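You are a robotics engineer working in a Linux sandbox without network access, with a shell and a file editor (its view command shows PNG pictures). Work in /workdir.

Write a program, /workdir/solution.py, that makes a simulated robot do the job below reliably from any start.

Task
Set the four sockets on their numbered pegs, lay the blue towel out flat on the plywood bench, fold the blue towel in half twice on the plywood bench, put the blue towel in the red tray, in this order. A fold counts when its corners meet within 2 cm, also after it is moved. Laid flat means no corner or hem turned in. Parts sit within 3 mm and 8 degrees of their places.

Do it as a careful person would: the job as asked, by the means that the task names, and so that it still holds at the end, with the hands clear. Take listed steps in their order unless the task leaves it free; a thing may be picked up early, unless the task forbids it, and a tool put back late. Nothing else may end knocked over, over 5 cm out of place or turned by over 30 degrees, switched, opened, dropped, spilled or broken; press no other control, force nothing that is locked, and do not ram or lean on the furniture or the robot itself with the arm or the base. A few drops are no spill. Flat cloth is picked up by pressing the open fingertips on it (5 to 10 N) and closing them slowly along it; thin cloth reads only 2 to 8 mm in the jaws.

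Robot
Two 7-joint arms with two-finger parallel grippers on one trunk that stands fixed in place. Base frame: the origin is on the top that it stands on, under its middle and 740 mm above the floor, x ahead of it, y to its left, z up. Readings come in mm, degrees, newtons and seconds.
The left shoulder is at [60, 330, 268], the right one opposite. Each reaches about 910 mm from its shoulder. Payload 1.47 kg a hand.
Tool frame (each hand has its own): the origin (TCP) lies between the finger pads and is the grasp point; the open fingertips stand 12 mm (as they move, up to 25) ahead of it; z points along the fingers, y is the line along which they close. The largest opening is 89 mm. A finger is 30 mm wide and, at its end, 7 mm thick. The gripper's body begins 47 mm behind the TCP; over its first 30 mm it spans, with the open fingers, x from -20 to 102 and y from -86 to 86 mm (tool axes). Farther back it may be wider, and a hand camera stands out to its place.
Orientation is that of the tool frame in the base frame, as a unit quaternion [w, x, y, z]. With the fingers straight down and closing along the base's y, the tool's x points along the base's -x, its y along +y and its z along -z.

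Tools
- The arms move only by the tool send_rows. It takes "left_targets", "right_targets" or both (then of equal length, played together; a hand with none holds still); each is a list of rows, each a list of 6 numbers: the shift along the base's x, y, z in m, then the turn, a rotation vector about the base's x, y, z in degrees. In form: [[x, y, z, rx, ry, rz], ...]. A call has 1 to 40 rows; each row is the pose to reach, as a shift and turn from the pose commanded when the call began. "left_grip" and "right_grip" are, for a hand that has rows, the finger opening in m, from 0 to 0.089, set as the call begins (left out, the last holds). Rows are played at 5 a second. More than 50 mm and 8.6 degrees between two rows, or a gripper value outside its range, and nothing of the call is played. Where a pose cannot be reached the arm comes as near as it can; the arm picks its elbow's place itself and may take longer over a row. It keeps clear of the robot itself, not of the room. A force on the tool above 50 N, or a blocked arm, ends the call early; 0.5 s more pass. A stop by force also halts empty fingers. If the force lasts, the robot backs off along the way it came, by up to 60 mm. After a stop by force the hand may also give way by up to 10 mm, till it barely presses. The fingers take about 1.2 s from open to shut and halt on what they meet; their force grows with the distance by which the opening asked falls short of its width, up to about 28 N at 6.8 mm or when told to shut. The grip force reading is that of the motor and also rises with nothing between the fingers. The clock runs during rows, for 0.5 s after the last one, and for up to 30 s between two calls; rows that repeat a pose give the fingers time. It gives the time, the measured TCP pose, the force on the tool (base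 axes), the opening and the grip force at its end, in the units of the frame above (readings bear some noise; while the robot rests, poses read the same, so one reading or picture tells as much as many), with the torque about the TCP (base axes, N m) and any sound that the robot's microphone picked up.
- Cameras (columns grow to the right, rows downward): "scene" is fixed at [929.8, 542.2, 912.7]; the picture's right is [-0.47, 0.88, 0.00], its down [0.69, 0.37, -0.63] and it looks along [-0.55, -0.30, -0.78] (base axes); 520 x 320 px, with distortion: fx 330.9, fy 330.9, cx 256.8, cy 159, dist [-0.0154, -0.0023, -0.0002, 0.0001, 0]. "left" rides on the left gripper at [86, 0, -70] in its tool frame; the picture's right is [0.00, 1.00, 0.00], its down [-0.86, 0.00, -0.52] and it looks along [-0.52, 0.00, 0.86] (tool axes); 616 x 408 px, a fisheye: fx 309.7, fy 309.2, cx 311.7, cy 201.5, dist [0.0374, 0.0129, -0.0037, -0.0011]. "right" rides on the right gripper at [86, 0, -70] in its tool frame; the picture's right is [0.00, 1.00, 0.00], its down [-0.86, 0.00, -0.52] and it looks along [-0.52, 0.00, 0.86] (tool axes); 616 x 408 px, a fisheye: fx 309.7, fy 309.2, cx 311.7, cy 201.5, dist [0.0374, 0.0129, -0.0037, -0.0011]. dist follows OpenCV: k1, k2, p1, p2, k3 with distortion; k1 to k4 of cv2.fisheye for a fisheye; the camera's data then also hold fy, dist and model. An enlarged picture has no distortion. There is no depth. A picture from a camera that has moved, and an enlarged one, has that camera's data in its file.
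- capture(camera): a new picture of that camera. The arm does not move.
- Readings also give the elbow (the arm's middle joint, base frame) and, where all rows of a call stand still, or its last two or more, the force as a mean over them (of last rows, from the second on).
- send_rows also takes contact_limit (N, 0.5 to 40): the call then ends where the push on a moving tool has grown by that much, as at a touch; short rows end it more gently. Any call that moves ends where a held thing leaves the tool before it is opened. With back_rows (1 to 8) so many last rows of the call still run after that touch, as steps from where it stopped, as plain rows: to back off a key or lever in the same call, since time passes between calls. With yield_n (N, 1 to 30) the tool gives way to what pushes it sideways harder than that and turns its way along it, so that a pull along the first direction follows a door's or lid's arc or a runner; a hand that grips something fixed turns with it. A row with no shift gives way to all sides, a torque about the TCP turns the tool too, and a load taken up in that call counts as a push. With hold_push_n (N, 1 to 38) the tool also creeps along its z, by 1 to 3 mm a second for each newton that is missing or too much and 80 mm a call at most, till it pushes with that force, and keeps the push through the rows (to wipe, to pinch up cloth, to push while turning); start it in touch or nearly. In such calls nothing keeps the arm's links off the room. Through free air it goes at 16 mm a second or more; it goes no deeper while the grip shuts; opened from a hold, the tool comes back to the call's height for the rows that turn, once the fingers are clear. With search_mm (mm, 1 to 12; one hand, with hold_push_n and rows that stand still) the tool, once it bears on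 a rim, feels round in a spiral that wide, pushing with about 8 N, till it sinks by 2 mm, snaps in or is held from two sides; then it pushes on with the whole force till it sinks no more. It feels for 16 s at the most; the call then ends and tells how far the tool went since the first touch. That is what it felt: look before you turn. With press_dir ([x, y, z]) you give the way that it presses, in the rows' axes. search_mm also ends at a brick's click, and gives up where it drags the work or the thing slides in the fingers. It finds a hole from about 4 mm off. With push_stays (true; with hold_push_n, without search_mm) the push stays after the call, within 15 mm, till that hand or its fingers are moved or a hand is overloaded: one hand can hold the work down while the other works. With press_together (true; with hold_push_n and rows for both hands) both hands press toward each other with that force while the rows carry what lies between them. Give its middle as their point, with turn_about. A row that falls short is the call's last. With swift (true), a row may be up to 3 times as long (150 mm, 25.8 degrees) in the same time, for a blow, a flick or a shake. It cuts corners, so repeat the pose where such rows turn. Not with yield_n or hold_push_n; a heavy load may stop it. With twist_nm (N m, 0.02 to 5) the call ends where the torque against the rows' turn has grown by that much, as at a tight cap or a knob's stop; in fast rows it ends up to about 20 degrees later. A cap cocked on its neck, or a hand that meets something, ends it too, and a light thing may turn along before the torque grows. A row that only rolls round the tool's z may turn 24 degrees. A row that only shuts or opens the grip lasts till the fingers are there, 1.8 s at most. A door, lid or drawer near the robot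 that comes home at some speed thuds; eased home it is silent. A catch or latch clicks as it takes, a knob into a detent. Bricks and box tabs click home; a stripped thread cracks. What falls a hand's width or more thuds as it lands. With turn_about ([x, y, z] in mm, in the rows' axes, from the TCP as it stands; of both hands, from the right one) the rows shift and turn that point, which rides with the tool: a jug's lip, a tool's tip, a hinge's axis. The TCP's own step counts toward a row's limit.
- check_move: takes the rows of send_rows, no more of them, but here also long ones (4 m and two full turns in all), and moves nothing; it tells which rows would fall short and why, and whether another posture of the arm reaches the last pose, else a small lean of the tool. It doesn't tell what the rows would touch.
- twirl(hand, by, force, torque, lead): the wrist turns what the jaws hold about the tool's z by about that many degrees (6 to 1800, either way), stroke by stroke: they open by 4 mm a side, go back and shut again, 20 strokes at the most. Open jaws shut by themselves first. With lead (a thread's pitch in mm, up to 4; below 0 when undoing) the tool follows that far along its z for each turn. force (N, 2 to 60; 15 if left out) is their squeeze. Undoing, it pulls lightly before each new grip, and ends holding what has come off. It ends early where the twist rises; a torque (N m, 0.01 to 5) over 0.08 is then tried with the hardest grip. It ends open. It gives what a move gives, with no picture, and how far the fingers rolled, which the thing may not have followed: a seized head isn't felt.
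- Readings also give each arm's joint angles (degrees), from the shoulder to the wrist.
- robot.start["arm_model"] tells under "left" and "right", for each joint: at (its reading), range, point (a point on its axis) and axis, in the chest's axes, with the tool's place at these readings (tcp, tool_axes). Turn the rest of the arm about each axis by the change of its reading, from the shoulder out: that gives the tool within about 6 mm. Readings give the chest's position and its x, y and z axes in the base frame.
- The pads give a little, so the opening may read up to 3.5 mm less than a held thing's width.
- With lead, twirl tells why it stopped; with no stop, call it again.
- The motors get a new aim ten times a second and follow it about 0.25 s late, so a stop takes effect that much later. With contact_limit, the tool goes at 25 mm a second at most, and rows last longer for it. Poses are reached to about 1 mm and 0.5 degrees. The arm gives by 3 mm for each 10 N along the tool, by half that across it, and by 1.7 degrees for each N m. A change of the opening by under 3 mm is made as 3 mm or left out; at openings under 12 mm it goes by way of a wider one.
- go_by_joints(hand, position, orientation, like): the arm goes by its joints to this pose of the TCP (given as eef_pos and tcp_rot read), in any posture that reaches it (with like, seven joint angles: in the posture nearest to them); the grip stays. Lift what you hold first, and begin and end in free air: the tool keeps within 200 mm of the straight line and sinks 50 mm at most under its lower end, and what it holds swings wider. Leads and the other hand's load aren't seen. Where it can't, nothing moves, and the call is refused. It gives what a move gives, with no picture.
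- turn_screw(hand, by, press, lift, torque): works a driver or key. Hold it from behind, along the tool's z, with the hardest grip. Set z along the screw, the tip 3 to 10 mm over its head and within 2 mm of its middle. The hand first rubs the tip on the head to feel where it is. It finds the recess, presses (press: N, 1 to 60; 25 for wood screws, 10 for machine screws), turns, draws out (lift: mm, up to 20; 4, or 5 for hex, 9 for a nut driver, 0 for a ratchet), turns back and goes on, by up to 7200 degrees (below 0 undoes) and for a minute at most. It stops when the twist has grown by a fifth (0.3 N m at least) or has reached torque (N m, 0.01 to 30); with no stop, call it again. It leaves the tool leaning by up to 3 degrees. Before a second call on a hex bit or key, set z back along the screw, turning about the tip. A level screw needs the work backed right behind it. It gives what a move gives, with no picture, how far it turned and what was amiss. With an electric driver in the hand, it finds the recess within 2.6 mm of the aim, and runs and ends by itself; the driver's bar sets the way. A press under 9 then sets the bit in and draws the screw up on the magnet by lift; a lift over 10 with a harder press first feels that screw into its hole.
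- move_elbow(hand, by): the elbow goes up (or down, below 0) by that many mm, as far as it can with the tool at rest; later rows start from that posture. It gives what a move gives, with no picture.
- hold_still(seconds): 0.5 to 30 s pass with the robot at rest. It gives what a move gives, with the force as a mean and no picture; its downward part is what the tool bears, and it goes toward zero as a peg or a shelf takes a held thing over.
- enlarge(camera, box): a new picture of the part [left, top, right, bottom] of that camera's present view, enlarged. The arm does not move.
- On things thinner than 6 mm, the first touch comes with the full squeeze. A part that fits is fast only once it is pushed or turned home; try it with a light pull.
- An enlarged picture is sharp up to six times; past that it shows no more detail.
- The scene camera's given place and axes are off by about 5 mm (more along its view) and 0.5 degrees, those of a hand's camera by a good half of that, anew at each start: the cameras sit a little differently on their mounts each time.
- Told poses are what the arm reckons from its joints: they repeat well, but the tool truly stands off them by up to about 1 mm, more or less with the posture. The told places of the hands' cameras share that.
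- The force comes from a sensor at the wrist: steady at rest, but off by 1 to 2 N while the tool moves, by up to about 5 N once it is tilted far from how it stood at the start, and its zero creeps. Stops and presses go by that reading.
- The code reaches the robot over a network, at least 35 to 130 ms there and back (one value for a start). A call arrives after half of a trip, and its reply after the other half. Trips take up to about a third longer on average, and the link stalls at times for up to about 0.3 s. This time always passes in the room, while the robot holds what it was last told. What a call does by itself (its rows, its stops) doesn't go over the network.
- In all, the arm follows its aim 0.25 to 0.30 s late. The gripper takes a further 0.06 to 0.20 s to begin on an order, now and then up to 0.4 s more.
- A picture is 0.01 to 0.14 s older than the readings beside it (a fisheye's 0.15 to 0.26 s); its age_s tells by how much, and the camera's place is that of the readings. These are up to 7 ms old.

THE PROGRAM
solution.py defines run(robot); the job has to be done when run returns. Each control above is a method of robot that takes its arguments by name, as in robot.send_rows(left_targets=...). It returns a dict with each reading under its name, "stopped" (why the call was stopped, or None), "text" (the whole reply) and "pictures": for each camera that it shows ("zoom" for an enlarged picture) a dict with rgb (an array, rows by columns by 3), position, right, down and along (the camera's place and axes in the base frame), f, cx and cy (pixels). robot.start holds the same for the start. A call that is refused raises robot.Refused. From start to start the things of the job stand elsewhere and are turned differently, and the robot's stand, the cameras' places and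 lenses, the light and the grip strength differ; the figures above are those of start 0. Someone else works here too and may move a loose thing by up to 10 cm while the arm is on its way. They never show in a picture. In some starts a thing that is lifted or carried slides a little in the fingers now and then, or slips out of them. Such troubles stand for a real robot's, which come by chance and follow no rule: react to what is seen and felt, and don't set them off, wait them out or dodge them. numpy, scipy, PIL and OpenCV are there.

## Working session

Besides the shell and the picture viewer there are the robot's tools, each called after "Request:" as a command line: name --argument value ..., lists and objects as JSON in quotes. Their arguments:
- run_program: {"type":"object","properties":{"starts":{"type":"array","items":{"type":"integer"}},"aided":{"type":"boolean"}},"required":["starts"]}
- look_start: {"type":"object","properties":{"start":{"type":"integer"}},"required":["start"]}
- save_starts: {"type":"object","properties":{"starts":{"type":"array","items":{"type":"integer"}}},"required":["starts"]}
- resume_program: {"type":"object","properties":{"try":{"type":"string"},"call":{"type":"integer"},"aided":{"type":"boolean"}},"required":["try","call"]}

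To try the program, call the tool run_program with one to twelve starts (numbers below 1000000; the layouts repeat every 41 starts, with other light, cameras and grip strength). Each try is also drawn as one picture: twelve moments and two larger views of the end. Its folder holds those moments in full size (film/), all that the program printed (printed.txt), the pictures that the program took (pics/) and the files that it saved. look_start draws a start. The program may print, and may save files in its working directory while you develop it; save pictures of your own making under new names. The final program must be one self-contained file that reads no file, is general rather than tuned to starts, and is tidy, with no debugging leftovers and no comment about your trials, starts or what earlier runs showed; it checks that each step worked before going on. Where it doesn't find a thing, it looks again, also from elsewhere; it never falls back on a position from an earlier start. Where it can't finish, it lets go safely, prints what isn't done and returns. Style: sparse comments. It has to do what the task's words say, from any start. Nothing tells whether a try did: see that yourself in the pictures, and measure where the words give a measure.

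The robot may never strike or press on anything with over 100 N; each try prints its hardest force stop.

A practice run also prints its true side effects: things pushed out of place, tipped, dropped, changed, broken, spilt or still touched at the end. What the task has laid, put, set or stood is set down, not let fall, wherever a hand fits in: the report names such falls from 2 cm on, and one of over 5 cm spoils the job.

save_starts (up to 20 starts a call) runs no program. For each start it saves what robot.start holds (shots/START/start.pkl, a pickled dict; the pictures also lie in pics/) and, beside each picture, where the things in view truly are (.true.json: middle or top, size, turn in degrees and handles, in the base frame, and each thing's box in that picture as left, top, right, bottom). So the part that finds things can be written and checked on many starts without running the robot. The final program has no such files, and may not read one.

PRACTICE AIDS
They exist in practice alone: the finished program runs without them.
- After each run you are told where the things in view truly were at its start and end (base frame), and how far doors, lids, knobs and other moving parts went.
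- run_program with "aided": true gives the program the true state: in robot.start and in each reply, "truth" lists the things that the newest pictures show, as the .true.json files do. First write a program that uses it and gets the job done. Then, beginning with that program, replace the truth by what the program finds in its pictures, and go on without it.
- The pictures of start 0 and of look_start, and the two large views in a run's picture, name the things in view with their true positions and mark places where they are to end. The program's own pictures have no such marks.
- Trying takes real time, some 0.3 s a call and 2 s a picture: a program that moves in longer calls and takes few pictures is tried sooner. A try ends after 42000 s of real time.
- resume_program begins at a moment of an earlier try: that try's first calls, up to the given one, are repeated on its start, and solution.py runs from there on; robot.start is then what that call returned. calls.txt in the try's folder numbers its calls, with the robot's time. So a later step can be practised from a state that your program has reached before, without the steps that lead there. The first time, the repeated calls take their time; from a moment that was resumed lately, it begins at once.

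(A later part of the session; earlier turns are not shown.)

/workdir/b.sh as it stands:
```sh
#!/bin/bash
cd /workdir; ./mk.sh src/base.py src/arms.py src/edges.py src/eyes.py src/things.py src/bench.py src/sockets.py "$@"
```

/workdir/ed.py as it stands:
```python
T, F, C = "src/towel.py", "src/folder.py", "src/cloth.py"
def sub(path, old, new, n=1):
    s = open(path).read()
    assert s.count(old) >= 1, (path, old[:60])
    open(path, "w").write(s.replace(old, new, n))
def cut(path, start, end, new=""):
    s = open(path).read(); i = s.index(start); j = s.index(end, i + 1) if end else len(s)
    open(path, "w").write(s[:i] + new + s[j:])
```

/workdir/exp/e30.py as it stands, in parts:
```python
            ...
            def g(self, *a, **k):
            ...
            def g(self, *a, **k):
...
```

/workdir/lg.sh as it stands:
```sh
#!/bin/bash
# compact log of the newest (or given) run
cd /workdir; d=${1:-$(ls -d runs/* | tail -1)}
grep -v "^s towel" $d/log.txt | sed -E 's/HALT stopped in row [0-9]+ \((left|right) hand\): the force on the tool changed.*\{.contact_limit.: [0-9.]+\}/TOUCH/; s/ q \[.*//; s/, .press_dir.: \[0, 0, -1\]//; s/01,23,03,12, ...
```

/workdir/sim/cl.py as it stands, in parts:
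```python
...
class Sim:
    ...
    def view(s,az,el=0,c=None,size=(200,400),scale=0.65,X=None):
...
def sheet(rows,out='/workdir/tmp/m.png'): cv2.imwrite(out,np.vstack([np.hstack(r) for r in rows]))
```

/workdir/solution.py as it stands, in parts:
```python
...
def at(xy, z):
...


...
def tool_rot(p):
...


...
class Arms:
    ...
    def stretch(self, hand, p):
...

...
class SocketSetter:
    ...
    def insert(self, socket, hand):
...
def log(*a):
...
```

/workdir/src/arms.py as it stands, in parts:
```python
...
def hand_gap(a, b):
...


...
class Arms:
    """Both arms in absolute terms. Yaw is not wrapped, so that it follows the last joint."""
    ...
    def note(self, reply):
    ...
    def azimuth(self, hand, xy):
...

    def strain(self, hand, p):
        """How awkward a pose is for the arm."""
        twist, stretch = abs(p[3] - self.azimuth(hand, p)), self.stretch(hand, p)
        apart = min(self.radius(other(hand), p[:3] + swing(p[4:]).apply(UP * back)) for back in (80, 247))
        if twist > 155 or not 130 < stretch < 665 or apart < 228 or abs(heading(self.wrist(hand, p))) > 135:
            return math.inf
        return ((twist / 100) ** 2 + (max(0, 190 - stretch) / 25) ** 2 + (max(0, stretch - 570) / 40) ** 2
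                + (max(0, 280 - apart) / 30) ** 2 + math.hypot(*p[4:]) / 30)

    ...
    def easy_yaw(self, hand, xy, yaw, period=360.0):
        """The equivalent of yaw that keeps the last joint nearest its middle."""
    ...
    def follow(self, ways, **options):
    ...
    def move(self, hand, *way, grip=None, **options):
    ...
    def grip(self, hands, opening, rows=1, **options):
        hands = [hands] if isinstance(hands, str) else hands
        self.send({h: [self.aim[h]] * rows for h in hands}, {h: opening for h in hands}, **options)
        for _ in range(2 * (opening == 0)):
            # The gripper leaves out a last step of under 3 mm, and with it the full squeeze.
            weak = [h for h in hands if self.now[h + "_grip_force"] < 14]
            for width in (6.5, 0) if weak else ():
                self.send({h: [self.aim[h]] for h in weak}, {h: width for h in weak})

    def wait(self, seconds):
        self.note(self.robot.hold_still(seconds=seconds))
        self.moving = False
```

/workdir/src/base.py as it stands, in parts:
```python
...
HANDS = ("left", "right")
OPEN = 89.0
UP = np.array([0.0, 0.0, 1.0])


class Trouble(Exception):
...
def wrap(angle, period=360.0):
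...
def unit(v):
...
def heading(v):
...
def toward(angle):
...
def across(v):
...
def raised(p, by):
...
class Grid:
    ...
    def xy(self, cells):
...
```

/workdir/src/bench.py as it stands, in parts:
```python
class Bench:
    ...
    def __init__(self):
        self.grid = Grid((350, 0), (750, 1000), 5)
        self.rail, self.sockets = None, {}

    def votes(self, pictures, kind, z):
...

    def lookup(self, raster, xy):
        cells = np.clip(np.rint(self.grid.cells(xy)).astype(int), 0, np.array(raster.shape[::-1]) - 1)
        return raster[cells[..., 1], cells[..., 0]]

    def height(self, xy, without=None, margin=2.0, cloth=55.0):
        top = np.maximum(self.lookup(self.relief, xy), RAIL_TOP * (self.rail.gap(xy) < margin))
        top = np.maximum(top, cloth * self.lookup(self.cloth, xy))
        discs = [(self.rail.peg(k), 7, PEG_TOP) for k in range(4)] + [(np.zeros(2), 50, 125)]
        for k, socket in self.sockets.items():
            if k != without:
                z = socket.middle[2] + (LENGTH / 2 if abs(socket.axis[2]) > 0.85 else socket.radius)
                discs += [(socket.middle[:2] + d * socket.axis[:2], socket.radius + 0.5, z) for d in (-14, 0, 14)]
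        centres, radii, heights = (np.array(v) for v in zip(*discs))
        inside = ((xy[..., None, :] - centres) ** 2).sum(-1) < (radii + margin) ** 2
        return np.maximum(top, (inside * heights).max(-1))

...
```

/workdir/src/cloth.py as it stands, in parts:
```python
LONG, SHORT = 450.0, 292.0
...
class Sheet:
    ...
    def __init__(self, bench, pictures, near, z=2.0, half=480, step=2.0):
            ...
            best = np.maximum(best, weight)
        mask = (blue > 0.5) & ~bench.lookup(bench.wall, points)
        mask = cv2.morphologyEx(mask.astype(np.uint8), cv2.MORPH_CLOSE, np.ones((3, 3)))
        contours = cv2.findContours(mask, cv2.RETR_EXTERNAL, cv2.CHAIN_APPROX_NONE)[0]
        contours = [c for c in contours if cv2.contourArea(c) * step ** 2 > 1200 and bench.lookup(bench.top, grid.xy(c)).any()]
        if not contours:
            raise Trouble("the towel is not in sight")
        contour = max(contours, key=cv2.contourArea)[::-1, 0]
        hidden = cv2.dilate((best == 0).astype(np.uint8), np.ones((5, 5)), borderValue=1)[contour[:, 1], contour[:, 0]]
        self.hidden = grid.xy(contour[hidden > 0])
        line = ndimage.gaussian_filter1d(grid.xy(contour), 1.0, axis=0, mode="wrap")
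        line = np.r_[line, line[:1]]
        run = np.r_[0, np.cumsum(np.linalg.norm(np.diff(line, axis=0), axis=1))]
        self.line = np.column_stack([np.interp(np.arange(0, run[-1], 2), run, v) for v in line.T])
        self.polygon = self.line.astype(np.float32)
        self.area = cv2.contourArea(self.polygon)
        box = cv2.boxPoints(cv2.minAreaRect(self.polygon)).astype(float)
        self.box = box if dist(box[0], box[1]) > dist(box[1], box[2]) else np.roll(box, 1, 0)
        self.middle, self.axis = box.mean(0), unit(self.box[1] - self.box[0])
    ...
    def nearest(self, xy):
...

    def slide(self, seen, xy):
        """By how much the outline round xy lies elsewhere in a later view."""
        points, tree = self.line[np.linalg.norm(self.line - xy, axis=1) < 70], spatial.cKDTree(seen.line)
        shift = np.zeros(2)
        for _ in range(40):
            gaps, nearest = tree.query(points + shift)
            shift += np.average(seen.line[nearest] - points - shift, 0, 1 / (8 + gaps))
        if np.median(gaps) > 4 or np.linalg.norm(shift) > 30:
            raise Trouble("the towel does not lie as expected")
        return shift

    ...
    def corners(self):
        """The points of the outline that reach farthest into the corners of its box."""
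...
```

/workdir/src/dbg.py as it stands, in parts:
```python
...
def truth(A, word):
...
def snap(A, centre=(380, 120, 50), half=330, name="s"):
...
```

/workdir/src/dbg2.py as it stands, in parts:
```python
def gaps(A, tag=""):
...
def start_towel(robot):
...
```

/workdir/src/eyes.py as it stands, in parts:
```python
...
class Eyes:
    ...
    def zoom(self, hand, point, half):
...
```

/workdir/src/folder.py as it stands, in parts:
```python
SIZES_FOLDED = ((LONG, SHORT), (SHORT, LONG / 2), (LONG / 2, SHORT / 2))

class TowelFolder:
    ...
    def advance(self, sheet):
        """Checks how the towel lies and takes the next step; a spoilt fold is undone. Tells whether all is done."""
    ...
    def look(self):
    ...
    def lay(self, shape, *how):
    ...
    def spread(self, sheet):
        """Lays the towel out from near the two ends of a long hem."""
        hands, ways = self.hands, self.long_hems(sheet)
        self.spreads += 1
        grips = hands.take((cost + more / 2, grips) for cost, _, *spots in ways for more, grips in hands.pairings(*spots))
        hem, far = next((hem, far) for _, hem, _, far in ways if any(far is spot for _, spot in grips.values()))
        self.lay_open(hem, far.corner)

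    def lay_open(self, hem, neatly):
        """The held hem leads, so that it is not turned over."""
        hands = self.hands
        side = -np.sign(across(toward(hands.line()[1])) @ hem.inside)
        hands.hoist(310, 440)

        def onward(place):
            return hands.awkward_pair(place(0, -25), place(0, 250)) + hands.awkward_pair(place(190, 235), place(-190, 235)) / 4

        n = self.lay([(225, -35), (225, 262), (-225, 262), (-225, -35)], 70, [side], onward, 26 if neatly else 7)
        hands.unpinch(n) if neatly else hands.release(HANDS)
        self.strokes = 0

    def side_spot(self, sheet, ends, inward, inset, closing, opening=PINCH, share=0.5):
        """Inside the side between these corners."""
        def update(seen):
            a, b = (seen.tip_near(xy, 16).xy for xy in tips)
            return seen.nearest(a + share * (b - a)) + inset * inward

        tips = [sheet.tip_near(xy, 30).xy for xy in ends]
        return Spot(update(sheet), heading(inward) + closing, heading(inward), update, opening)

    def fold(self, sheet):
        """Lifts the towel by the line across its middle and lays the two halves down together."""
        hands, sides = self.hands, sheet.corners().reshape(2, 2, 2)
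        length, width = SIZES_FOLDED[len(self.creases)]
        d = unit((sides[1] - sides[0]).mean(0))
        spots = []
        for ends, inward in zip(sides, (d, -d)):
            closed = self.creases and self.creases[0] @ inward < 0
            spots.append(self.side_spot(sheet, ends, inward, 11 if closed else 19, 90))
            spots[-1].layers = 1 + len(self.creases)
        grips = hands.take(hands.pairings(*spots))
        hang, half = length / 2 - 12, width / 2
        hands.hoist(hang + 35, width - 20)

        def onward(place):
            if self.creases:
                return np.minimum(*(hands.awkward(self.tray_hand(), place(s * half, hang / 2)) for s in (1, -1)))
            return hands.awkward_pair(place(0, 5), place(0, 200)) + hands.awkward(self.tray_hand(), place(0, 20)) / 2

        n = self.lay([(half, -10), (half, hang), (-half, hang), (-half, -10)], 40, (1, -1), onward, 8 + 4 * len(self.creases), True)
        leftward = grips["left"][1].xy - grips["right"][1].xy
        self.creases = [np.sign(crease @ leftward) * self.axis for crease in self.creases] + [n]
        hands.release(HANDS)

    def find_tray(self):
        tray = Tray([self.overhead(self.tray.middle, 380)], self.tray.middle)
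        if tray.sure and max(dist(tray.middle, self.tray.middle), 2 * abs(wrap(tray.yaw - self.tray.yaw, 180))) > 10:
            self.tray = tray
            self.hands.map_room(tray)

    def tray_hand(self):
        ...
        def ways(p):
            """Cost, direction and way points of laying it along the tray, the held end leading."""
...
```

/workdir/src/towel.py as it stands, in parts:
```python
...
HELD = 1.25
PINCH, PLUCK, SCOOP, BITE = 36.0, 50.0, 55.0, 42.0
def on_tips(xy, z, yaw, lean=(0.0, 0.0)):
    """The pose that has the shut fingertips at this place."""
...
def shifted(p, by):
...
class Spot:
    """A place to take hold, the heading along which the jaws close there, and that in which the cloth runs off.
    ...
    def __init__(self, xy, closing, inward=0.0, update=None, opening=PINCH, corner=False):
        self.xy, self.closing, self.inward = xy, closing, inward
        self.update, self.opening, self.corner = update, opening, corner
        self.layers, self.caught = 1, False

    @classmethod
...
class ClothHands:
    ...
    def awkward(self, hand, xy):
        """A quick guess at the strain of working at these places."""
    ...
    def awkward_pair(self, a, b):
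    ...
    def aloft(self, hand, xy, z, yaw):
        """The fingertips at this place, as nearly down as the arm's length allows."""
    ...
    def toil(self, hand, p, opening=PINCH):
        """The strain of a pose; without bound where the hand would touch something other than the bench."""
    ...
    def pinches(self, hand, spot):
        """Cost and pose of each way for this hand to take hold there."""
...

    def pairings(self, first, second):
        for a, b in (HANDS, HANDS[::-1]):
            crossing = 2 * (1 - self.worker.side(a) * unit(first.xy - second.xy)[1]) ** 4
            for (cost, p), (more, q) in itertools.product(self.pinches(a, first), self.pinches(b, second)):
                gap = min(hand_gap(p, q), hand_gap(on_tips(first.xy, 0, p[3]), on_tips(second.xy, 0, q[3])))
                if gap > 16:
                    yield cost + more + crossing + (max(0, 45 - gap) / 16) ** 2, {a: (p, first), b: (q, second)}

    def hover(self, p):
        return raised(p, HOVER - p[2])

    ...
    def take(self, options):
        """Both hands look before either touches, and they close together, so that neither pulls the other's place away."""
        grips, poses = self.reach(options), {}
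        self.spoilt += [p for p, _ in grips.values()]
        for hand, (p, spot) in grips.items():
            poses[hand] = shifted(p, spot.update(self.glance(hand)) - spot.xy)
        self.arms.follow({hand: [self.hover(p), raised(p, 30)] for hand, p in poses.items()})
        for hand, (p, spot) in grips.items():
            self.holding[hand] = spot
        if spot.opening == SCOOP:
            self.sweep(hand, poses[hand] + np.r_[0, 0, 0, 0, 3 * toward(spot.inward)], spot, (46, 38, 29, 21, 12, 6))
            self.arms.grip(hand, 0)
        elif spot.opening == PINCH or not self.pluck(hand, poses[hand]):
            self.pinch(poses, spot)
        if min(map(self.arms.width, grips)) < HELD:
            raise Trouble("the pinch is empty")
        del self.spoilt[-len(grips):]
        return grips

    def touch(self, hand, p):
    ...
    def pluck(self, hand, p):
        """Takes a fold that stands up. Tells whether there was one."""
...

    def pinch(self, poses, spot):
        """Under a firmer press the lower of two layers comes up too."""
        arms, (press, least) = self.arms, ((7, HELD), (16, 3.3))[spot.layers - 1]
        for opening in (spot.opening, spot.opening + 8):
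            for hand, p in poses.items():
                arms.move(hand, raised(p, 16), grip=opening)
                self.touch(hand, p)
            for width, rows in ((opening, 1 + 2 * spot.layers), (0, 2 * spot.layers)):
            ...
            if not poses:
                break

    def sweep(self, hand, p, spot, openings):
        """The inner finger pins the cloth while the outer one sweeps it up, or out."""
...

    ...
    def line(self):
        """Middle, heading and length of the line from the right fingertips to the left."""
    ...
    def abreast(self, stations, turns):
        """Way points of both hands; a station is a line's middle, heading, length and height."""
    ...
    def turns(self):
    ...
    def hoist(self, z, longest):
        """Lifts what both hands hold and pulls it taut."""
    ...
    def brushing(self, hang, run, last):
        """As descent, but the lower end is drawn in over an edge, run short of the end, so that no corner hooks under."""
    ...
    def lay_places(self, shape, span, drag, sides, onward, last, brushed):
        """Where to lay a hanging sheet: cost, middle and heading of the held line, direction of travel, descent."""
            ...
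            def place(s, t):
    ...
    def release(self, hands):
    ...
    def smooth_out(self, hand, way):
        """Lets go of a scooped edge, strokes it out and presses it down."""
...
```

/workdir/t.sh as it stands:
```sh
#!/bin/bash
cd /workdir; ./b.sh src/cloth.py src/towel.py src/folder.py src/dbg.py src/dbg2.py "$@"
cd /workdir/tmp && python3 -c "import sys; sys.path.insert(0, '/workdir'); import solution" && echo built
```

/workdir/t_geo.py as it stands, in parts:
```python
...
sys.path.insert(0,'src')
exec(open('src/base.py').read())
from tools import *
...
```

```bash
cd /workdir && python3 - <<'E'
from ed import *
cut("src/arms.py", "        for _ in range(2 * (opening == 0)):", "\n    def wait(self")
cut(T, '''        for hand, (p, spot) in grips.items():
            self.holding[hand] = spot
''', "        if min(map(self.arms.width, grips)) < HELD:", '''        for hand, (_, spot) in grips.items():
            self.holding[hand] = spot
            if spot.opening == SCOOP:
                self.sweep(hand, poses.pop(hand) + np.r_[0, 0, 0, 0, 3 * toward(spot.inward)], spot, (46, 38, 29, 21, 12, 6))
                self.arms.grip(hand, 0)
            elif spot.opening == PLUCK and self.pluck(hand, poses[hand]):
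                del poses[hand]
        self.pinch(poses)
''')
cut(T, "    def pinch(self, poses, spot)", "    def sweep(self", '''    def pinch(self, poses):
        arms = self.arms
        for wider, press in ((0, 7), (8, 10)):
            if not poses:
                break
            for hand, p in poses.items():
                opening = self.holding[hand].opening + wider
                arms.move(hand, raised(p, 16), grip=opening)
                self.touch(hand, p)
            for width, rows in ((opening, 3), (6, 2)):
                arms.grip(list(poses), width, rows=rows, hold_push_n=press, press_dir=[0, 0, -1])
            # Under a press the jaws creep, and may leave out the last step with its squeeze.
            arms.grip(list(poses), 0)
            poses = {hand: p for hand, p in poses.items() if arms.width(hand) < HELD}

''')
sub(T, "        self.layers, self.caught = 1, False\n", "        self.caught = False\n")
cut(T, "    def pairings(self", "    def hover(self", '''    def pairings(self, left, right):
        crossing = 2 * (1 - unit(left.xy - right.xy)[1]) ** 4
        for (cost, p), (more, q) in itertools.product(self.pinches("left", left), self.pinches("right", right)):
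            gap = min(hand_gap(p, q), hand_gap(on_tips(left.xy, 0, p[3]), on_tips(right.xy, 0, q[3])))
            if gap > 16:
                yield cost + more + crossing + (max(0, 45 - gap) / 16) ** 2, {"left": (p, left), "right": (q, right)}

''')
sub(F, '''        grips = hands.take((cost + more / 2, grips) for cost, _, *spots in ways for more, grips in hands.pairings(*spots))''',
'''        grips = hands.take((cost + more / 2, grips) for cost, _, a, b in ways for spots in ((a, b), (b, a))
                           for more, grips in hands.pairings(*spots))''')
cut(F, "    def fold(self, sheet)", "    def find_tray(self", '''    def fold_holds(self, sheet, sides):
        """For the left hand and the right. Two loose layers slide on each other under a pinch, so they are scooped."""
        leftward = unit((sides[0] - sides[1]).mean(0))
        for ends, inward in zip(sides, (-leftward, leftward)):
            if self.creases and self.creases[0] @ inward > 0:
                yield self.side_spot(sheet, ends, inward, BITE - SCOOP / 2, 0, SCOOP, -FLAT * across(leftward))
            else:
                yield self.side_spot(sheet, ends, inward, 11 if self.creases else 19, 90)

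    def fold(self, sheet):
        """Lifts the towel by the line across its middle and lays the two halves down together."""
        arms, hands, sides = self.arms, self.hands, sheet.corners().reshape(2, 2, 2)
        length, width = SIZES_FOLDED[len(self.creases)]
        hang, half = length / 2 - 12, width / 2
        shape = [(half, -10), (half, hang), (-half, hang), (-half, -10)]

        def onward(place):
            if self.creases:
                return np.minimum(*(hands.awkward(self.tray_hand(), place(s * half, hang / 2)) for s in (1, -1)))
            return hands.awkward_pair(place(0, 5), place(0, 200)) + hands.awkward(self.tray_hand(), place(0, 20)) / 2

        def twist(grips):
            turn = angle - 90 - wrap(heading(grips["left"][1].xy - grips["right"][1].xy) - 90)
            return sum(((p[3] + turn - arms.azimuth(hand, end)) / 90) ** 4 for hand, (p, _) in grips.items())

        _, end, angle, *_ = hands.lay_places(shape, width - 40, 40, [1], onward, 8, True)[0]
        grips = hands.take((cost + twist(grips), grips) for order in (sides, sides[::-1])
                           for cost, grips in hands.pairings(*self.fold_holds(sheet, order)))
        hands.hoist(hang + 35, width - 20)
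        n = self.lay(shape, 40, [1] if self.creases else (1, -1), onward, 8 + 4 * len(self.creases), True)
        leftward = grips["left"][1].xy - grips["right"][1].xy
        self.creases = [np.sign(crease @ leftward) * self.axis for crease in self.creases] + [n]
        for hand, (_, spot) in grips.items():
            if spot.opening == SCOOP:
                hands.smooth_out(hand, -self.creases[0])
        hands.release(hands.holding)

''')
sub(F, "closing, opening=PINCH, share=0.5):", "closing, opening=PINCH, aside=0.0):")
sub(F, "seen.nearest(a + share * (b - a))", "seen.nearest((a + b) / 2 + aside)")
sub(F, "SIZES_FOLDED =", "FLAT = 15.0\nSIZES_FOLDED =")
E
cat > exp/e60.py <<'E'
_fo = Arms.follow
def _fo2(self, ways, **o):
    if o.get("speed") == 110 and len(ways) == 2:
        for i in range(len(ways["left"])):
            _fo(self, {h: [ways[h][i]] for h in ways}, **o)
            c = (ways["left"][i] + ways["right"][i]) / 2; c0 = (ways["left"][0] + ways["right"][0]) / 2
            if i != 1: snap(self, (*((c + c0) / 2)[:2], 40), 160); gaps(self, f"   D{i}")
    else:
        _fo(self, ways, **o)
Arms.follow = _fo2
def once(F):
    F.arms.note(F.arms.robot.capture(camera="scene")); t = truth(F.arms, "towel")[0]
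    F.near = np.array(t["centre"][:2]); F.creases = [unit(F.near - corners(F.arms).mean(0)[:2])]; F.axis = across(F.creases[0])
E
cat > exp/p.py <<'E'
def run(robot):
    F = start_towel(robot); A = F.arms; once(F)
    F.advance(F.look()); snap(A, (*F.near, 0), 160)
    F.look()
E
./t.sh exp/e30.py exp/e60.py exp/p.py
```

```text
built
```

Request:
resume_program --try "091_start7" --call 291 --aided true

```text
start 7: the program crashed; ended at 448 s after 13 calls; force stops 0; side effects: none; picture: runs/093_start7/film.png
truly, at the start (base frame, mm): thirteen millimetre socket middle [75.0, 16.0, 19.0], turned 43.0 degrees; seventeen millimetre socket middle [285.0, -185.0, 19.0], turned -86.0 degrees; nineteen millimetre socket middle [129.0, 147.0, 19.0], turned 145.0 degrees; twenty-four millimetre socket middle [236.0, -88.0, 19.0], turned -150.0 degrees; blue towel middle [381.0, 144.0, 16.0], its own corners [[342.0, 88.0, 1.0], [489.0, 168.0, 1.0], [450.0, 202.0, 24.0], [233.0, 94.0, 1.0]], 26% lying open; plywood bench top [318.0, 247.0, 0.0], turned 45.0 degrees; red tray top [602.0, 400.0, 4.0], turned 60.0 degrees; red tray middle [602.0, 400.0, 15.0], turned 60.0 degrees
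truly, at the end (base frame, mm): thirteen millimetre socket middle [188.0, -191.0, 31.0], turned 44.0 degrees; seventeen millimetre socket middle [151.0, -154.0, 31.0], turned -44.0 degrees; nineteen millimetre socket middle [115.0, -117.0, 31.0], turned -137.0 degrees; twenty-four millimetre socket middle [78.0, -81.0, 31.0], turned -136.0 degrees; blue towel middle [331.0, -12.0, 2.0], its own corners [[517.0, 13.0, 4.0], [512.0, 10.0, 1.0], [297.0, -197.0, 1.0], [306.0, -187.0, 3.0]], 51% lying open; plywood bench top [318.0, 247.0, 0.0], turned 45.0 degrees; red tray top [602.0, 400.0, 4.0], turned 60.0 degrees
Traceback (most recent call last):
  File "solution.py", line 2494, in run
    F.advance(F.look()); snap(A, (*F.near, 0), 160)
    ~~~~~~~~~^^^^^^^^^^
  File "solution.py", line 2053, in advance
    self.fold(sheet)
    ~~~~~~~~~^^^^^^^
  File "solution.py", line 2448, in g
    return f(self, *a, **k)
  File "solution.py", line 2236, in fold
    grips = hands.take((cost + twist(grips), grips) for order in (sides, sides[::-1])
  File "solution.py", line 2459, in g
    return f(self, *a, **k)
  File "solution.py", line 2344, in g
    r = f(*a, **k)
  File "solution.py", line 1717, in take
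    poses[hand] = shifted(p, spot.update(self.glance(hand)) - spot.xy)
                             ~~~~~~~~~~~^^^^^^^^^^^^^^^^^^^
  File "solution.py", line 2204, in update
    a, b = (seen.tip_near(xy, 16).xy for xy in tips)
    ^^^^
  File "solution.py", line 2204, in <genexpr>
    a, b = (seen.tip_near(xy, 16).xy for xy in tips)
            ~~~~~~~~~~~~~^^^^^^^^
  File "solution.py", line 1392, in tip_near
    raise Trouble("the towel does not lie as expected")
<run_path>.Trouble: the towel does not lie as expected
```

```bash
cd /workdir && G="LOOK|T \[|lay|STEP|TROUB|imposs|: 0" W=170 ./lg.sh; d=$(ls -d runs/* | tail -1); python3 tools.py tmp/m.png 3 440 $d/pics/*zoom.png
```

```text
[440.0 #1] LOOK Sheet(area 50.7 box 300x227 hid 0 ([515. 12.] a91 f2) ([360. 173.] a88 f3) ([148. -33.] a91 f2) ([ 299. -191.] a92 f3)) misfit [88, 4, 53] faults [11.3 11
 T [[517, 13, 4], [512, 10, 1], [297, -197, 1], [306, -187, 3]] 0.51 10.0 [7, 14, 291, 298, 304, 285]
[440.0 #1] STEP fold
[447.6 #3] TROUBLE in take: the towel does not lie as expected
[447.6 #3] TROUBLE in fold: the towel does not lie as expected[ WARN:0@0.011] global loadsave.cpp:275 findDecoder imread_('runs/093_start7/pics/*zoom.png'): can't open/read file: check file path/integrity
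Traceback (most recent call last):
  File "/workdir/tools.py", line 17, in <module>
    mont(sys.argv[4:],out,cols,size,[os.path.basename(f)[:-4] for f in sys.argv[4:]])
    ~~~~^^^^^^^^^^^^^^^^^^^^^^^^^^^^^^^^^^^^^^^^^^^^^^^^^^^^^^^^^^^^^^^^^^^^^^^^^^^^^
  File "/workdir/tools.py", line 4, in mont
    ims=[cv2.cvtColor(i,cv2.COLOR_GRAY2BGR) if i.ndim==2 else i for i in ims]
                                               ^^^^^^
AttributeError: 'NoneType' object has no attribute 'ndim'
```

View /workdir/tmp/m.png

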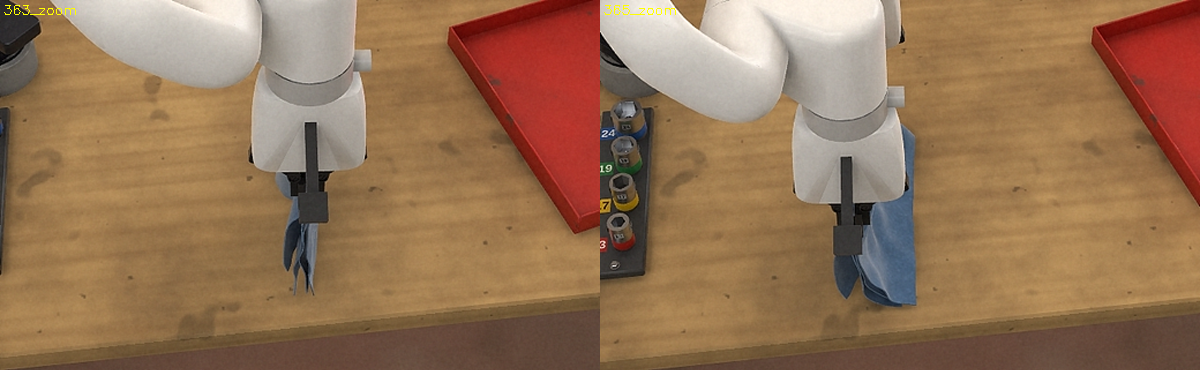

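```bash
cd /workdir && python3 - <<'E'
from ed import *
sub(C, '''        hidden = cv2.dilate((best == 0).astype(np.uint8), np.ones((5, 5)), borderValue=1)[contour[:, 1], contour[:, 0]]
        self.hidden = grid.xy(contour[hidden > 0])
''', '''        self.grid, self.unseen = grid, ndimage.binary_dilation(best == 0, np.ones((5, 5)), border_value=1)
        self.hidden = grid.xy(contour[self.unseen[contour[:, 1], contour[:, 0]]])
''')
cut(C, "    def slide(self", "        shift = np.zeros(2)", '''    def slide(self, seen, *places):
        """By how much the outline round these places lies elsewhere in a later view."""
        near = (spatial.distance.cdist(self.line, places).min(1) < 70) & ~seen.grid.lookup(seen.unseen, self.line)
        if near.sum() < 10:
            raise Trouble("the towel does not lie as expected")
        points, tree = self.line[near], spatial.cKDTree(seen.line)
''')
open("src/base.py", "a").write('''
    def lookup(self, raster, xy):
        cells = np.clip(np.rint(self.cells(xy)).astype(int), 0, np.array(self.shape[::-1]) - 1)
        return raster[cells[..., 1], cells[..., 0]]
''')
cut("src/bench.py", "    def lookup(self", "    def height(self")
sub("src/bench.py", "        self.rail, self.sockets = None, {}\n", "        self.lookup = self.grid.lookup\n        self.rail, self.sockets = None, {}\n")
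cut(F, "        def update(seen):", "    def fold_holds(self", '''        xy = sheet.nearest(ends.mean(0) + aside) + inset * inward
        return Spot(xy, heading(inward) + closing, heading(inward), lambda seen: xy + sheet.slide(seen, xy, *ends), opening)

''')
E
./t.sh exp/e30.py exp/e60.py exp/p.py
cat > v.sh <<'E'
#!/bin/bash
cd /workdir; G=${G:-"LOOK|T \[|lay|STEP|TROUB|imposs|: 0"} W=${W:-170} ./lg.sh; d=$(ls -d runs/* | tail -1); rm -f tmp/m.png; python3 tools.py tmp/m.png ${1:-3} ${2:-440} $d/pics/*zoom.png 2>/dev/null
E
chmod +x v.sh
```

```text
built
```

Request:
resume_program --try "091_start7" --call 291 --aided true

```text
start 7: the program ran to its end; ended at 507 s after 58 calls; force stops 0; side effects: none; picture: runs/094_start7/film.png
truly, at the start (base frame, mm): thirteen millimetre socket middle [75.0, 16.0, 19.0], turned 43.0 degrees; seventeen millimetre socket middle [285.0, -185.0, 19.0], turned -86.0 degrees; nineteen millimetre socket middle [129.0, 147.0, 19.0], turned 145.0 degrees; twenty-four millimetre socket middle [236.0, -88.0, 19.0], turned -150.0 degrees; blue towel middle [381.0, 144.0, 16.0], its own corners [[342.0, 88.0, 1.0], [489.0, 168.0, 1.0], [450.0, 202.0, 24.0], [233.0, 94.0, 1.0]], 26% lying open; plywood bench top [318.0, 247.0, 0.0], turned 45.0 degrees; red tray top [602.0, 400.0, 4.0], turned 60.0 degrees; red tray middle [602.0, 400.0, 15.0], turned 60.0 degrees
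truly, at the end (base frame, mm): thirteen millimetre socket middle [188.0, -191.0, 31.0], turned 44.0 degrees; seventeen millimetre socket middle [151.0, -154.0, 31.0], turned -44.0 degrees; nineteen millimetre socket middle [115.0, -117.0, 31.0], turned -137.0 degrees; twenty-four millimetre socket middle [78.0, -81.0, 31.0], turned -136.0 degrees; blue towel middle [318.0, -45.0, 6.0], its own corners [[288.0, -182.0, 3.0], [284.0, -174.0, 1.0], [245.0, -144.0, 2.0], [229.0, -119.0, 1.0]], 27% lying open; plywood bench top [318.0, 247.0, 0.0], turned 45.0 degrees; red tray top [602.0, 400.0, 4.0], turned 60.0 degrees
```

```bash
cd /workdir && ./v.sh
```

```text
[440.0 #1] LOOK Sheet(area 50.7 box 300x227 hid 0 ([515. 12.] a91 f2) ([360. 173.] a88 f3) ([148. -33.] a91 f2) ([ 299. -191.] a92 f3)) misfit [88, 4, 53] faults [11.3 11
 T [[517, 13, 4], [512, 10, 1], [297, -197, 1], [306, -187, 3]] 0.51 10.0 [7, 14, 291, 298, 304, 285]
[440.0 #1] STEP fold
 {'right': 0} r t 462.8 [391.3 -52.8 26.8] [44. -2. 2.] F [ 0. -1. 3.8] w 3.6 24.8
 {'left': 0} l t 470.6 [260.1 63.3 26.5] [-46. 0. 0.] F [-0.5 -0.2 4.8] w 2.5 25.3
 HANG T [[455, -53, 101], [446, -50, 101], [401, -98, 59], [392, -101, 82]] 0.16 192.0 [9, 25, 81, 78, 82, 77]
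 D0 T [[401, -294, 87], [405, -286, 83], [371, -249, 46], [368, -237, 66]] 0.14 178.0 [10, 24, 69, 62, 68, 64]
 D2 T [[339, -233, -2], [340, -229, -3], [317, -219, 2], [300, -192, 1]] 0.2 83.0 [4, 32, 57, 26, 26, 55]
 D3 T [[316, -205, 4], [318, -202, 1], [280, -181, 2], [261, -156, 1]] 0.24 68.0 [5, 31, 74, 43, 43, 73]
 D4 T [[284, -175, 3], [286, -173, 1], [245, -144, 2], [229, -119, 1]] 0.25 35.0 [3, 30, 79, 50, 50, 79]
[489.3 #3 cpu0.4] lay -> ([300. 0.], 45.00, [-0.7 0.7])
 PEEK T [[288, -182, 3], [284, -174, 1], [245, -144, 2], [229, -119, 1]] 0.27 27.0 [9, 30, 86, 49, 57, 78]
[507.3 #4] LOOK Sheet(area 26.2 box 231x180 hid 0 ([ 290. -180.] a90 f3) ([459. -35.] a87 f5) ([364. 72.] a97 f5) ([194. -29.] a81 f7)) misfit [161, 73, 29] faults [18.6 
 T [[288, -182, 3], [284, -174, 1], [245, -144, 2], [229, -119, 1]] 0.27 27.0 [9, 30, 86, 49, 57, 78]
```

View /workdir/tmp/m.png

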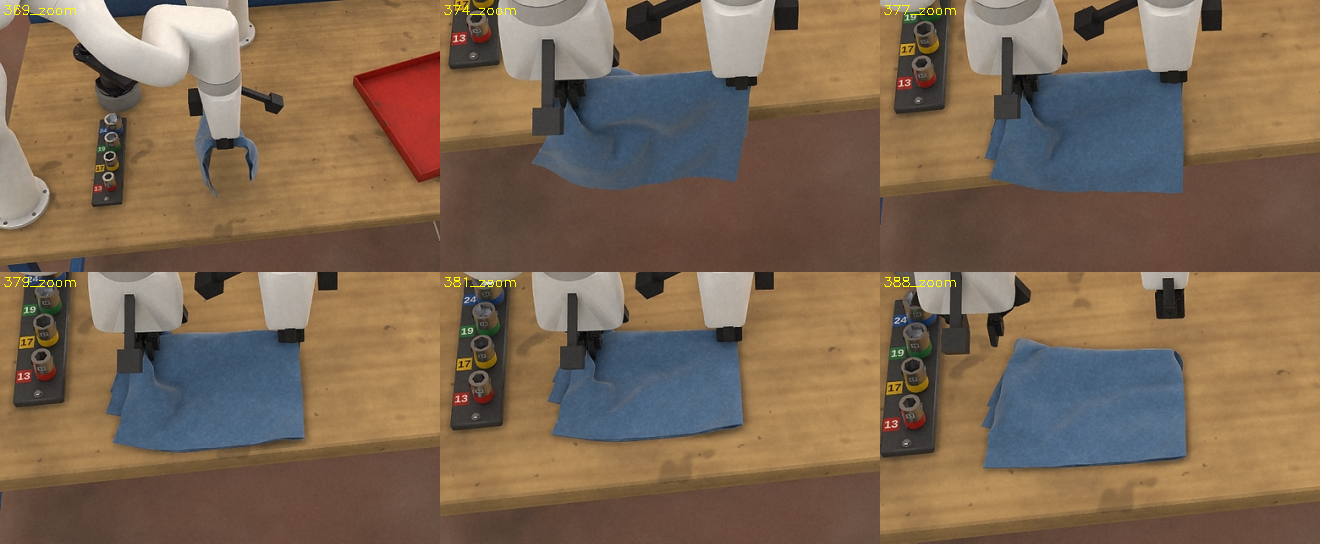

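```bash
cd /workdir && python3 - <<'E'
from ed import *
cut(F, "    def fold_holds(self", "    def fold(self", '''    def fold_holds(self, sheet, sides):
        leftward = unit((sides[0] - sides[1]).mean(0))
        return [self.side_spot(sheet, ends, inward, 11 if self.creases and self.creases[0] @ inward < 0 else 19, 90)
                for ends, inward in zip(sides, (-leftward, leftward))]

''')
cut(F, '''        for hand, (_, spot) in grips.items():
            if spot.opening == SCOOP:''', "    def find_tray", '''        hands.release(HANDS)

''')
sub(F, "FLAT = 15.0\n", "")
sub(F, "[1] if self.creases else (1, -1)", "(1, -1)")
E
cat >> exp/e60.py <<'E'
def rehang(F, sheet, hand="left", end=(330, 20), n=(-0.707, 0.707)):
    A, H = F.arms, F.hands; end = np.array(end, float); n = np.array(n)
    cs = sheet.corners(); ends = cs[np.argsort(cs @ F.creases[0])[2:]]; inward = unit(cs.mean(0) - ends.mean(0))
    spot, hang = F.side_spot(sheet, ends, inward, BITE - SCOOP / 2, 0, SCOOP), LONG / 2 - BITE + 8
    end = end + (hang + 50 - (end @ n + 395)) * n
    def down(p):
        yaw = A.easy_yaw(hand, end, p[3] + heading(n) - heading(-inward))
        return [H.aloft(hand, end - back * n, z, yaw) for back, z in H.brushing(hang, hang + 50, 9)]
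    H.take((c + max(H.toil(hand, q) for q in down(p)), {hand: (p, spot)}) for c, p in H.pinches(hand, spot))
    p = A.aim[hand]; D = down(p)
    A.move(hand, raised(shifted(p, 30 * inward), 100), raised(shifted(p, 120 * inward), hang + 65), raised(D[0], 40), speed=130); A.wait(1)
    snap(A, (*D[0][:2], 120), 160); gaps(A, "   REHANG")
    A.move(hand, *D, speed=100); H.smooth_out(hand, n)
    F.near, F.axis, F.creases[0] = end - 70 * n, n, n
    snap(A, (*F.near, 0), 160)
E
cat > exp/p.py <<'E'
def run(robot):
    F = start_towel(robot); A = F.arms; once(F)
    F.advance(F.look()); snap(A, (*F.near, 0), 160)
    rehang(F, F.look()); F.look()
E
./t.sh exp/e30.py exp/e60.py exp/p.py
```

```text
built
```

Request:
resume_program --try "091_start7" --call 291 --aided true

```text
start 7: the program ran to its end; ended at 546 s after 85 calls; force stops 0; side effects: none; picture: runs/095_start7/film.png
truly, at the start (base frame, mm): thirteen millimetre socket middle [75.0, 16.0, 19.0], turned 43.0 degrees; seventeen millimetre socket middle [285.0, -185.0, 19.0], turned -86.0 degrees; nineteen millimetre socket middle [129.0, 147.0, 19.0], turned 145.0 degrees; twenty-four millimetre socket middle [236.0, -88.0, 19.0], turned -150.0 degrees; blue towel middle [381.0, 144.0, 16.0], its own corners [[342.0, 88.0, 1.0], [489.0, 168.0, 1.0], [450.0, 202.0, 24.0], [233.0, 94.0, 1.0]], 26% lying open; plywood bench top [318.0, 247.0, 0.0], turned 45.0 degrees; red tray top [602.0, 400.0, 4.0], turned 60.0 degrees; red tray middle [602.0, 400.0, 15.0], turned 60.0 degrees
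truly, at the end (base frame, mm): thirteen millimetre socket middle [188.0, -191.0, 31.0], turned 44.0 degrees; seventeen millimetre socket middle [151.0, -154.0, 31.0], turned -44.0 degrees; nineteen millimetre socket middle [115.0, -117.0, 31.0], turned -137.0 degrees; twenty-four millimetre socket middle [78.0, -81.0, 31.0], turned -136.0 degrees; blue towel middle [322.0, 50.0, 8.0], its own corners [[462.0, 3.0, 2.0], [437.0, 110.0, 1.0], [372.0, 14.0, 1.0], [431.0, -44.0, 1.0]], 31% lying open; plywood bench top [318.0, 247.0, 0.0], turned 45.0 degrees; red tray top [602.0, 400.0, 4.0], turned 60.0 degrees
```

```bash
cd /workdir && G="^ *(T|HANG|D.|REHANG) |TROUB|imposs|: 0" ./v.sh 4 390
```

```text
 T [[517, 13, 4], [512, 10, 1], [297, -197, 1], [306, -187, 3]] 0.51 10.0 [7, 14, 291, 298, 304, 285]
 impossible {'left': '[395.8 -76.4 24. -46.1 0. -0. ]', 'right': '[261.3 63.2 24. -46.1 0. -0. ]'} every row is in reach
 {'left': 0, 'right': 0} l t 459.6 [261.3 63. 26.4] [-46. 0. 0.] F [-0.9 0. 6.2] w 2.5 24.5
 {'left': 0, 'right': 0} r t 459.6 [396.8 -75.7 27.4] [-46. -0. -0.] F [ 0.5 -0.3 7.3] w 2.5 25.2
 HANG T [[420, -78, 34], [382, 35, 1], [320, -73, 1], [401, -79, 35]] 0.14 182.0 [124, 88, 19, 125, 105, 120]
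 D0 T [[519, -15, 22], [405, 67, 1], [351, -25, 1], [488, -18, 22]] 0.16 169.0 [142, 139, 31, 107, 170, 121]
 D2 T [[460, -70, 3], [398, 71, 1], [354, -33, 1], [443, -65, 1]] 0.21 100.0 [154, 95, 18, 113, 112, 143]
 D3 T [[447, -83, 2], [391, 77, 1], [351, -36, 1], [430, -78, 1]] 0.26 73.0 [170, 89, 18, 120, 107, 160]
 D4 T [[440, -87, 3], [386, 77, 1], [346, -39, 1], [422, -83, 1]] 0.28 46.0 [173, 88, 19, 123, 106, 164]
 D5 T [[436, -87, 3], [385, 74, 1], [342, -39, 1], [419, -84, 1]] 0.29 52.0 [169, 89, 17, 121, 106, 162]
 T [[435, -87, 3], [385, 75, 1], [342, -39, 1], [418, -84, 1]] 0.31 47.0 [170, 88, 17, 122, 105, 162]
 impossible {'left': '[ 225.1 36.4 24. -138.5 -0. -0. ]'} row 5: the arm would meet the robot's body; short by 23.0 mm and 50.0 
 {'left': 0} l t 519.6 [238.9 13.7 28.4] [42. 2. -3.] F [-1.5 2. 12.3] w 9.1 25.1
 REHANG T [[585, -139, 53], [548, -56, 114], [489, -84, 107], [521, -122, 26]] 0.07 285.0 [109, 95, 72, 66, 123, 113]
 impossible {'left': '[ 378. 61.1 260. -135. -11.3 -11.3]'} row 5: joint 7 at its end (1 is at the shoulder); short by 3.0 mm and 
 T [[462, 3, 2], [437, 110, 1], [372, 14, 1], [431, -44, 1]] 0.31 51.0 [110, 83, 56, 116, 91, 154]
```

View /workdir/tmp/m.png

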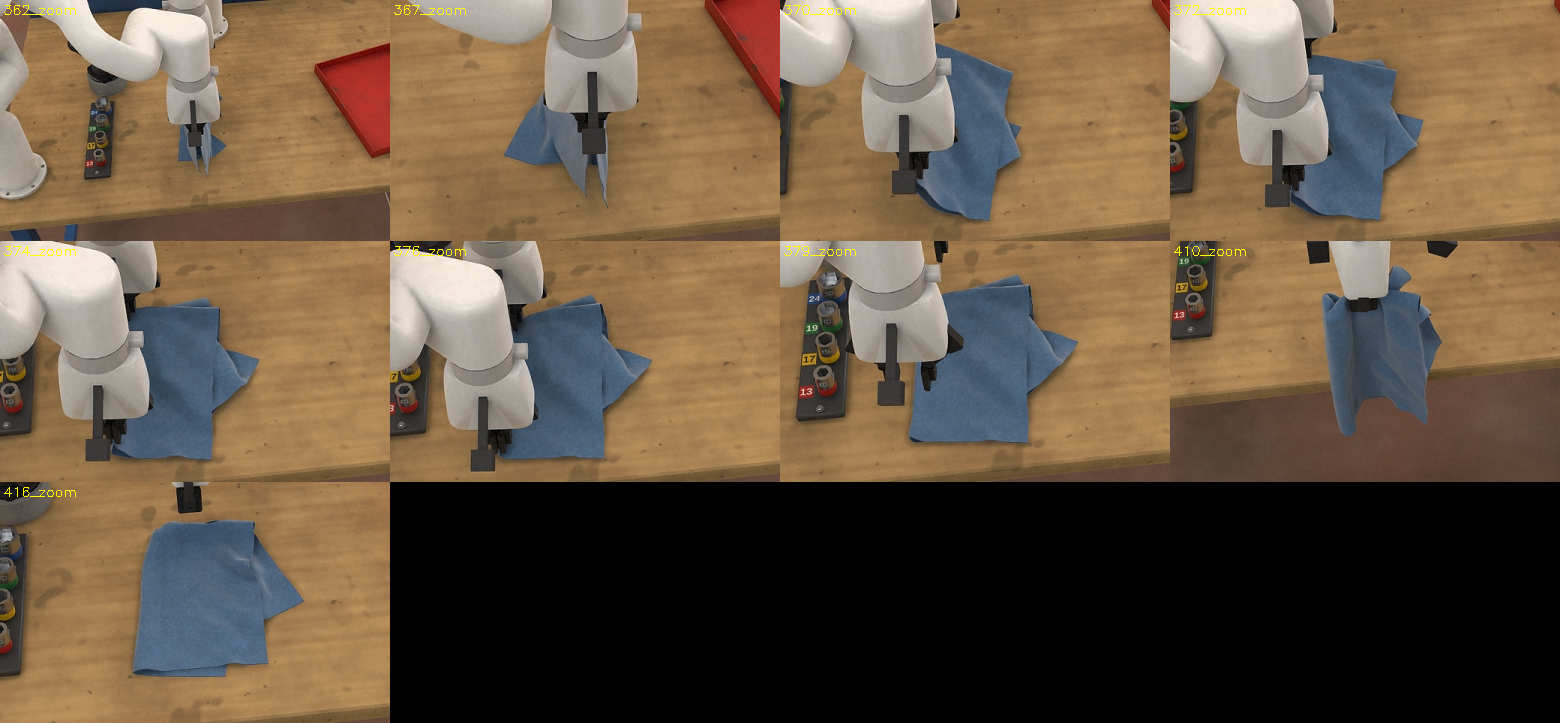

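```bash
cd /workdir && cat > tmp/tw.py <<'E'
import sys,re,glob; sys.path.insert(0,'/workdir')
from solution import *
A=Arms.__new__(Arms); A.shoulder={'left':np.array([60,330,268.]),'right':np.array([60,-330,268.])}
def twist(self, hand, p):
    wrist = self.wrist(hand, p); span = np.linalg.norm(wrist)
    dip = math.acos(np.clip((span ** 2 + 351 ** 2 - 298 ** 2) / (2 * 351 * span), -1, 1)) - math.asin(wrist[2] / span)
    return heading(tool_rot(p).inv().apply(at(math.cos(dip) * unit(wrist[:2]), -math.sin(dip))))
R=[]
for f in glob.glob('runs/0[89]*/log.txt'):
    for l in open(f):
        m=re.search(r' ([lr]) t [\d.]+ \[([^]]*)\] \[([^]]*)\] F .* q \[([^]]*)\]',l)
        if m:
            h='left' if m.group(1)=='l' else 'right'; p=np.array((m.group(2)+' '+m.group(3)).split(),float); q=np.array(m.group(4).split(),float)
            R.append((math.hypot(*p[4:]),q[6],p[3]-A.azimuth(h,p),twist(A,h,p),q[2],A.stretch(h,p),h=='left'))
R=np.array(R)
for lo,hi in ((0,3),(3,20),(20,45),(45,80),(80,120)):
  for s0,s1 in ((0,300),(300,700)):
    r=R[(R[:,0]>=lo)&(R[:,0]<hi)&(R[:,5]>s0)&(R[:,5]<s1)]
    if len(r): print(lo,hi,s0,len(r),[np.percentile(abs(wrap(r[:,1]+r[:,k])),[50,90,99]).round() for k in (2,3)])
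E
python3 tmp/tw.py
```

```text
0 3 0 1016 [array([ 20., 103., 164.]), array([ 20., 103., 164.])]
0 3 300 2486 [array([ 25., 156., 176.]), array([ 25., 156., 176.])]
3 20 0 621 [array([ 18.,  61., 168.]), array([ 17.,  63., 168.])]
3 20 300 1142 [array([ 23., 153., 177.]), array([ 25., 153., 178.])]
20 45 0 294 [array([ 17.,  56., 139.]), array([ 10.,  37., 156.])]
20 45 300 151 [array([ 23., 150., 178.]), array([  9., 113., 142.])]
45 80 0 366 [array([ 72., 171., 179.]), array([ 31., 157., 178.])]
45 80 300 685 [array([ 47., 146., 174.]), array([ 15., 117., 135.])]
80 120 0 80 [array([124., 173., 179.]), array([ 32.,  78., 124.])]
80 120 300 146 [array([110., 146., 168.]), array([ 52., 122., 154.])]
```

```bash
cd /workdir && sed -i 's/wrap(r\[:,1\]+r\[:,k\])/wrap(r[:,1]*np.where(r[:,6]>0,-1,1)+r[:,k])/' tmp/tw.py && python3 tmp/tw.py;  sed -i 's/0,-1,1)+r/0,1,-1)+r/' tmp/tw.py && python3 tmp/tw.py | head -2
```

```text
0 3 0 1016 [array([ 8., 32., 52.]), array([ 8., 32., 53.])]
0 3 300 2486 [array([11., 34., 50.]), array([11., 34., 50.])]
3 20 0 621 [array([14., 29., 42.]), array([13., 26., 35.])]
3 20 300 1142 [array([10., 32., 51.]), array([10., 36., 54.])]
20 45 0 294 [array([13., 43., 57.]), array([ 7., 34., 43.])]
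20 45 300 151 [array([14., 38., 63.]), array([ 7., 14., 65.])]
45 80 0 366 [array([ 62.,  72., 134.]), array([ 8., 28., 89.])]
45 80 300 685 [array([30., 49., 60.]), array([ 5., 15., 28.])]
80 120 0 80 [array([ 93., 114., 155.]), array([ 18.,  29., 115.])]
80 120 300 146 [array([32., 76., 97.]), array([ 5., 13., 31.])]
0 3 0 1016 [array([ 44., 131., 179.]), array([ 44., 131., 179.])]
0 3 300 2486 [array([101., 165., 178.]), array([101., 166., 178.])]
```

```bash
cd /workdir && python3 - <<'E'
from ed import *
sub("src/arms.py", '''    def strain(self, hand, p):
        """How awkward a pose is for the arm."""
        twist, stretch = abs(p[3] - self.azimuth(hand, p)), self.stretch(hand, p)
''', '''    def twist(self, hand, p):
        """About how far the last joint stands from its middle, with the elbow up."""
        wrist, plain = self.wrist(hand, p), p[3] - self.azimuth(hand, p)
        span = np.linalg.norm(wrist)
        dip = math.acos(min(1, (span ** 2 + FOREARM ** 2 - UPPER_ARM ** 2) / (2 * FOREARM * span))) - math.asin(wrist[2] / span)
        forearm = at(math.cos(dip) * unit(wrist[:2]), -math.sin(dip))
        return abs(plain + wrap(heading(tool_rot(p).apply(forearm, inverse=True)) - plain))

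    def strain(self, hand, p):
        """How awkward a pose is for the arm."""
        twist, stretch = self.twist(hand, p), self.stretch(hand, p)
''')
sub("src/base.py", "OPEN = 89.0\n", "OPEN = 89.0\nUPPER_ARM, FOREARM = 298.0, 351.0\n")
E
cat > exp/e62.py <<'E'
M = toward(135); U = toward(45); OVER = 44; SKEW = 20
def first(F, u=380):
    A, H = F.arms, F.hands; sheet = F.look(); sides = sheet.corners().reshape(2, 2, 2)
    n = toward(135 - SKEW); out = toward(45 - SKEW); hang = 213
    end = u * U - (395 + OVER) * M - 146 * out + (hang - 3) * n
    H.take((cost + abs(g["left"][0][3] - 25) + abs(g["right"][0][3] - 25), g) for order in (sides, sides[::-1]) for cost, g in H.pairings(*F.fold_holds(sheet, order)))
    H.hoist(hang + 35, 272); turns = H.turns(); span = H.line()[2]
    down = H.abreast([(end - back * n, 45 - SKEW, span - 3, z) for back, z in H.brushing(hang, hang + 55, 8)], turns)
    A.follow({h: down[h][:1] for h in HANDS}, speed=140); A.follow(down, speed=111)
    H.release(["right"]); snap(A, (*(end - 130 * n), 0), 220); gaps(A, "LAID")
E
cat > exp/p.py <<'E'
def run(robot):
    first(start_towel(robot))
E
./t.sh exp/e30.py exp/e60.py exp/e62.py exp/p.py
```

```text
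built
```

Request:
resume_program --try "090_start7" --call 241 --aided true

```text
start 7: the program ran to its end; ended at 425 s after 34 calls; force stops 0; side effects: shop towel is still touched; picture: runs/096_start7/film.png
truly, at the start (base frame, mm): thirteen millimetre socket middle [75.0, 16.0, 19.0], turned 43.0 degrees; seventeen millimetre socket middle [285.0, -185.0, 19.0], turned -86.0 degrees; nineteen millimetre socket middle [129.0, 147.0, 19.0], turned 145.0 degrees; twenty-four millimetre socket middle [236.0, -88.0, 19.0], turned -150.0 degrees; blue towel middle [381.0, 144.0, 16.0], its own corners [[342.0, 88.0, 1.0], [489.0, 168.0, 1.0], [450.0, 202.0, 24.0], [233.0, 94.0, 1.0]], 26% lying open; plywood bench top [318.0, 247.0, 0.0], turned 45.0 degrees; red tray top [602.0, 400.0, 4.0], turned 60.0 degrees; red tray middle [602.0, 400.0, 15.0], turned 60.0 degrees
truly, at the end (base frame, mm): thirteen millimetre socket middle [188.0, -191.0, 31.0], turned 44.0 degrees; seventeen millimetre socket middle [151.0, -154.0, 31.0], turned -44.0 degrees; nineteen millimetre socket middle [115.0, -117.0, 31.0], turned -137.0 degrees; twenty-four millimetre socket middle [78.0, -81.0, 31.0], turned -136.0 degrees; blue towel middle [401.0, -4.0, 2.0], its own corners [[581.0, -37.0, -20.0], [570.0, -34.0, -28.0], [308.0, -167.0, 1.0], [319.0, -162.0, 3.0]], 50% lying open; plywood bench top [318.0, 247.0, 0.0], turned 45.0 degrees; red tray top [602.0, 400.0, 4.0], turned 60.0 degrees; red tray middle [602.0, 400.0, 15.0], turned 60.0 degrees
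```

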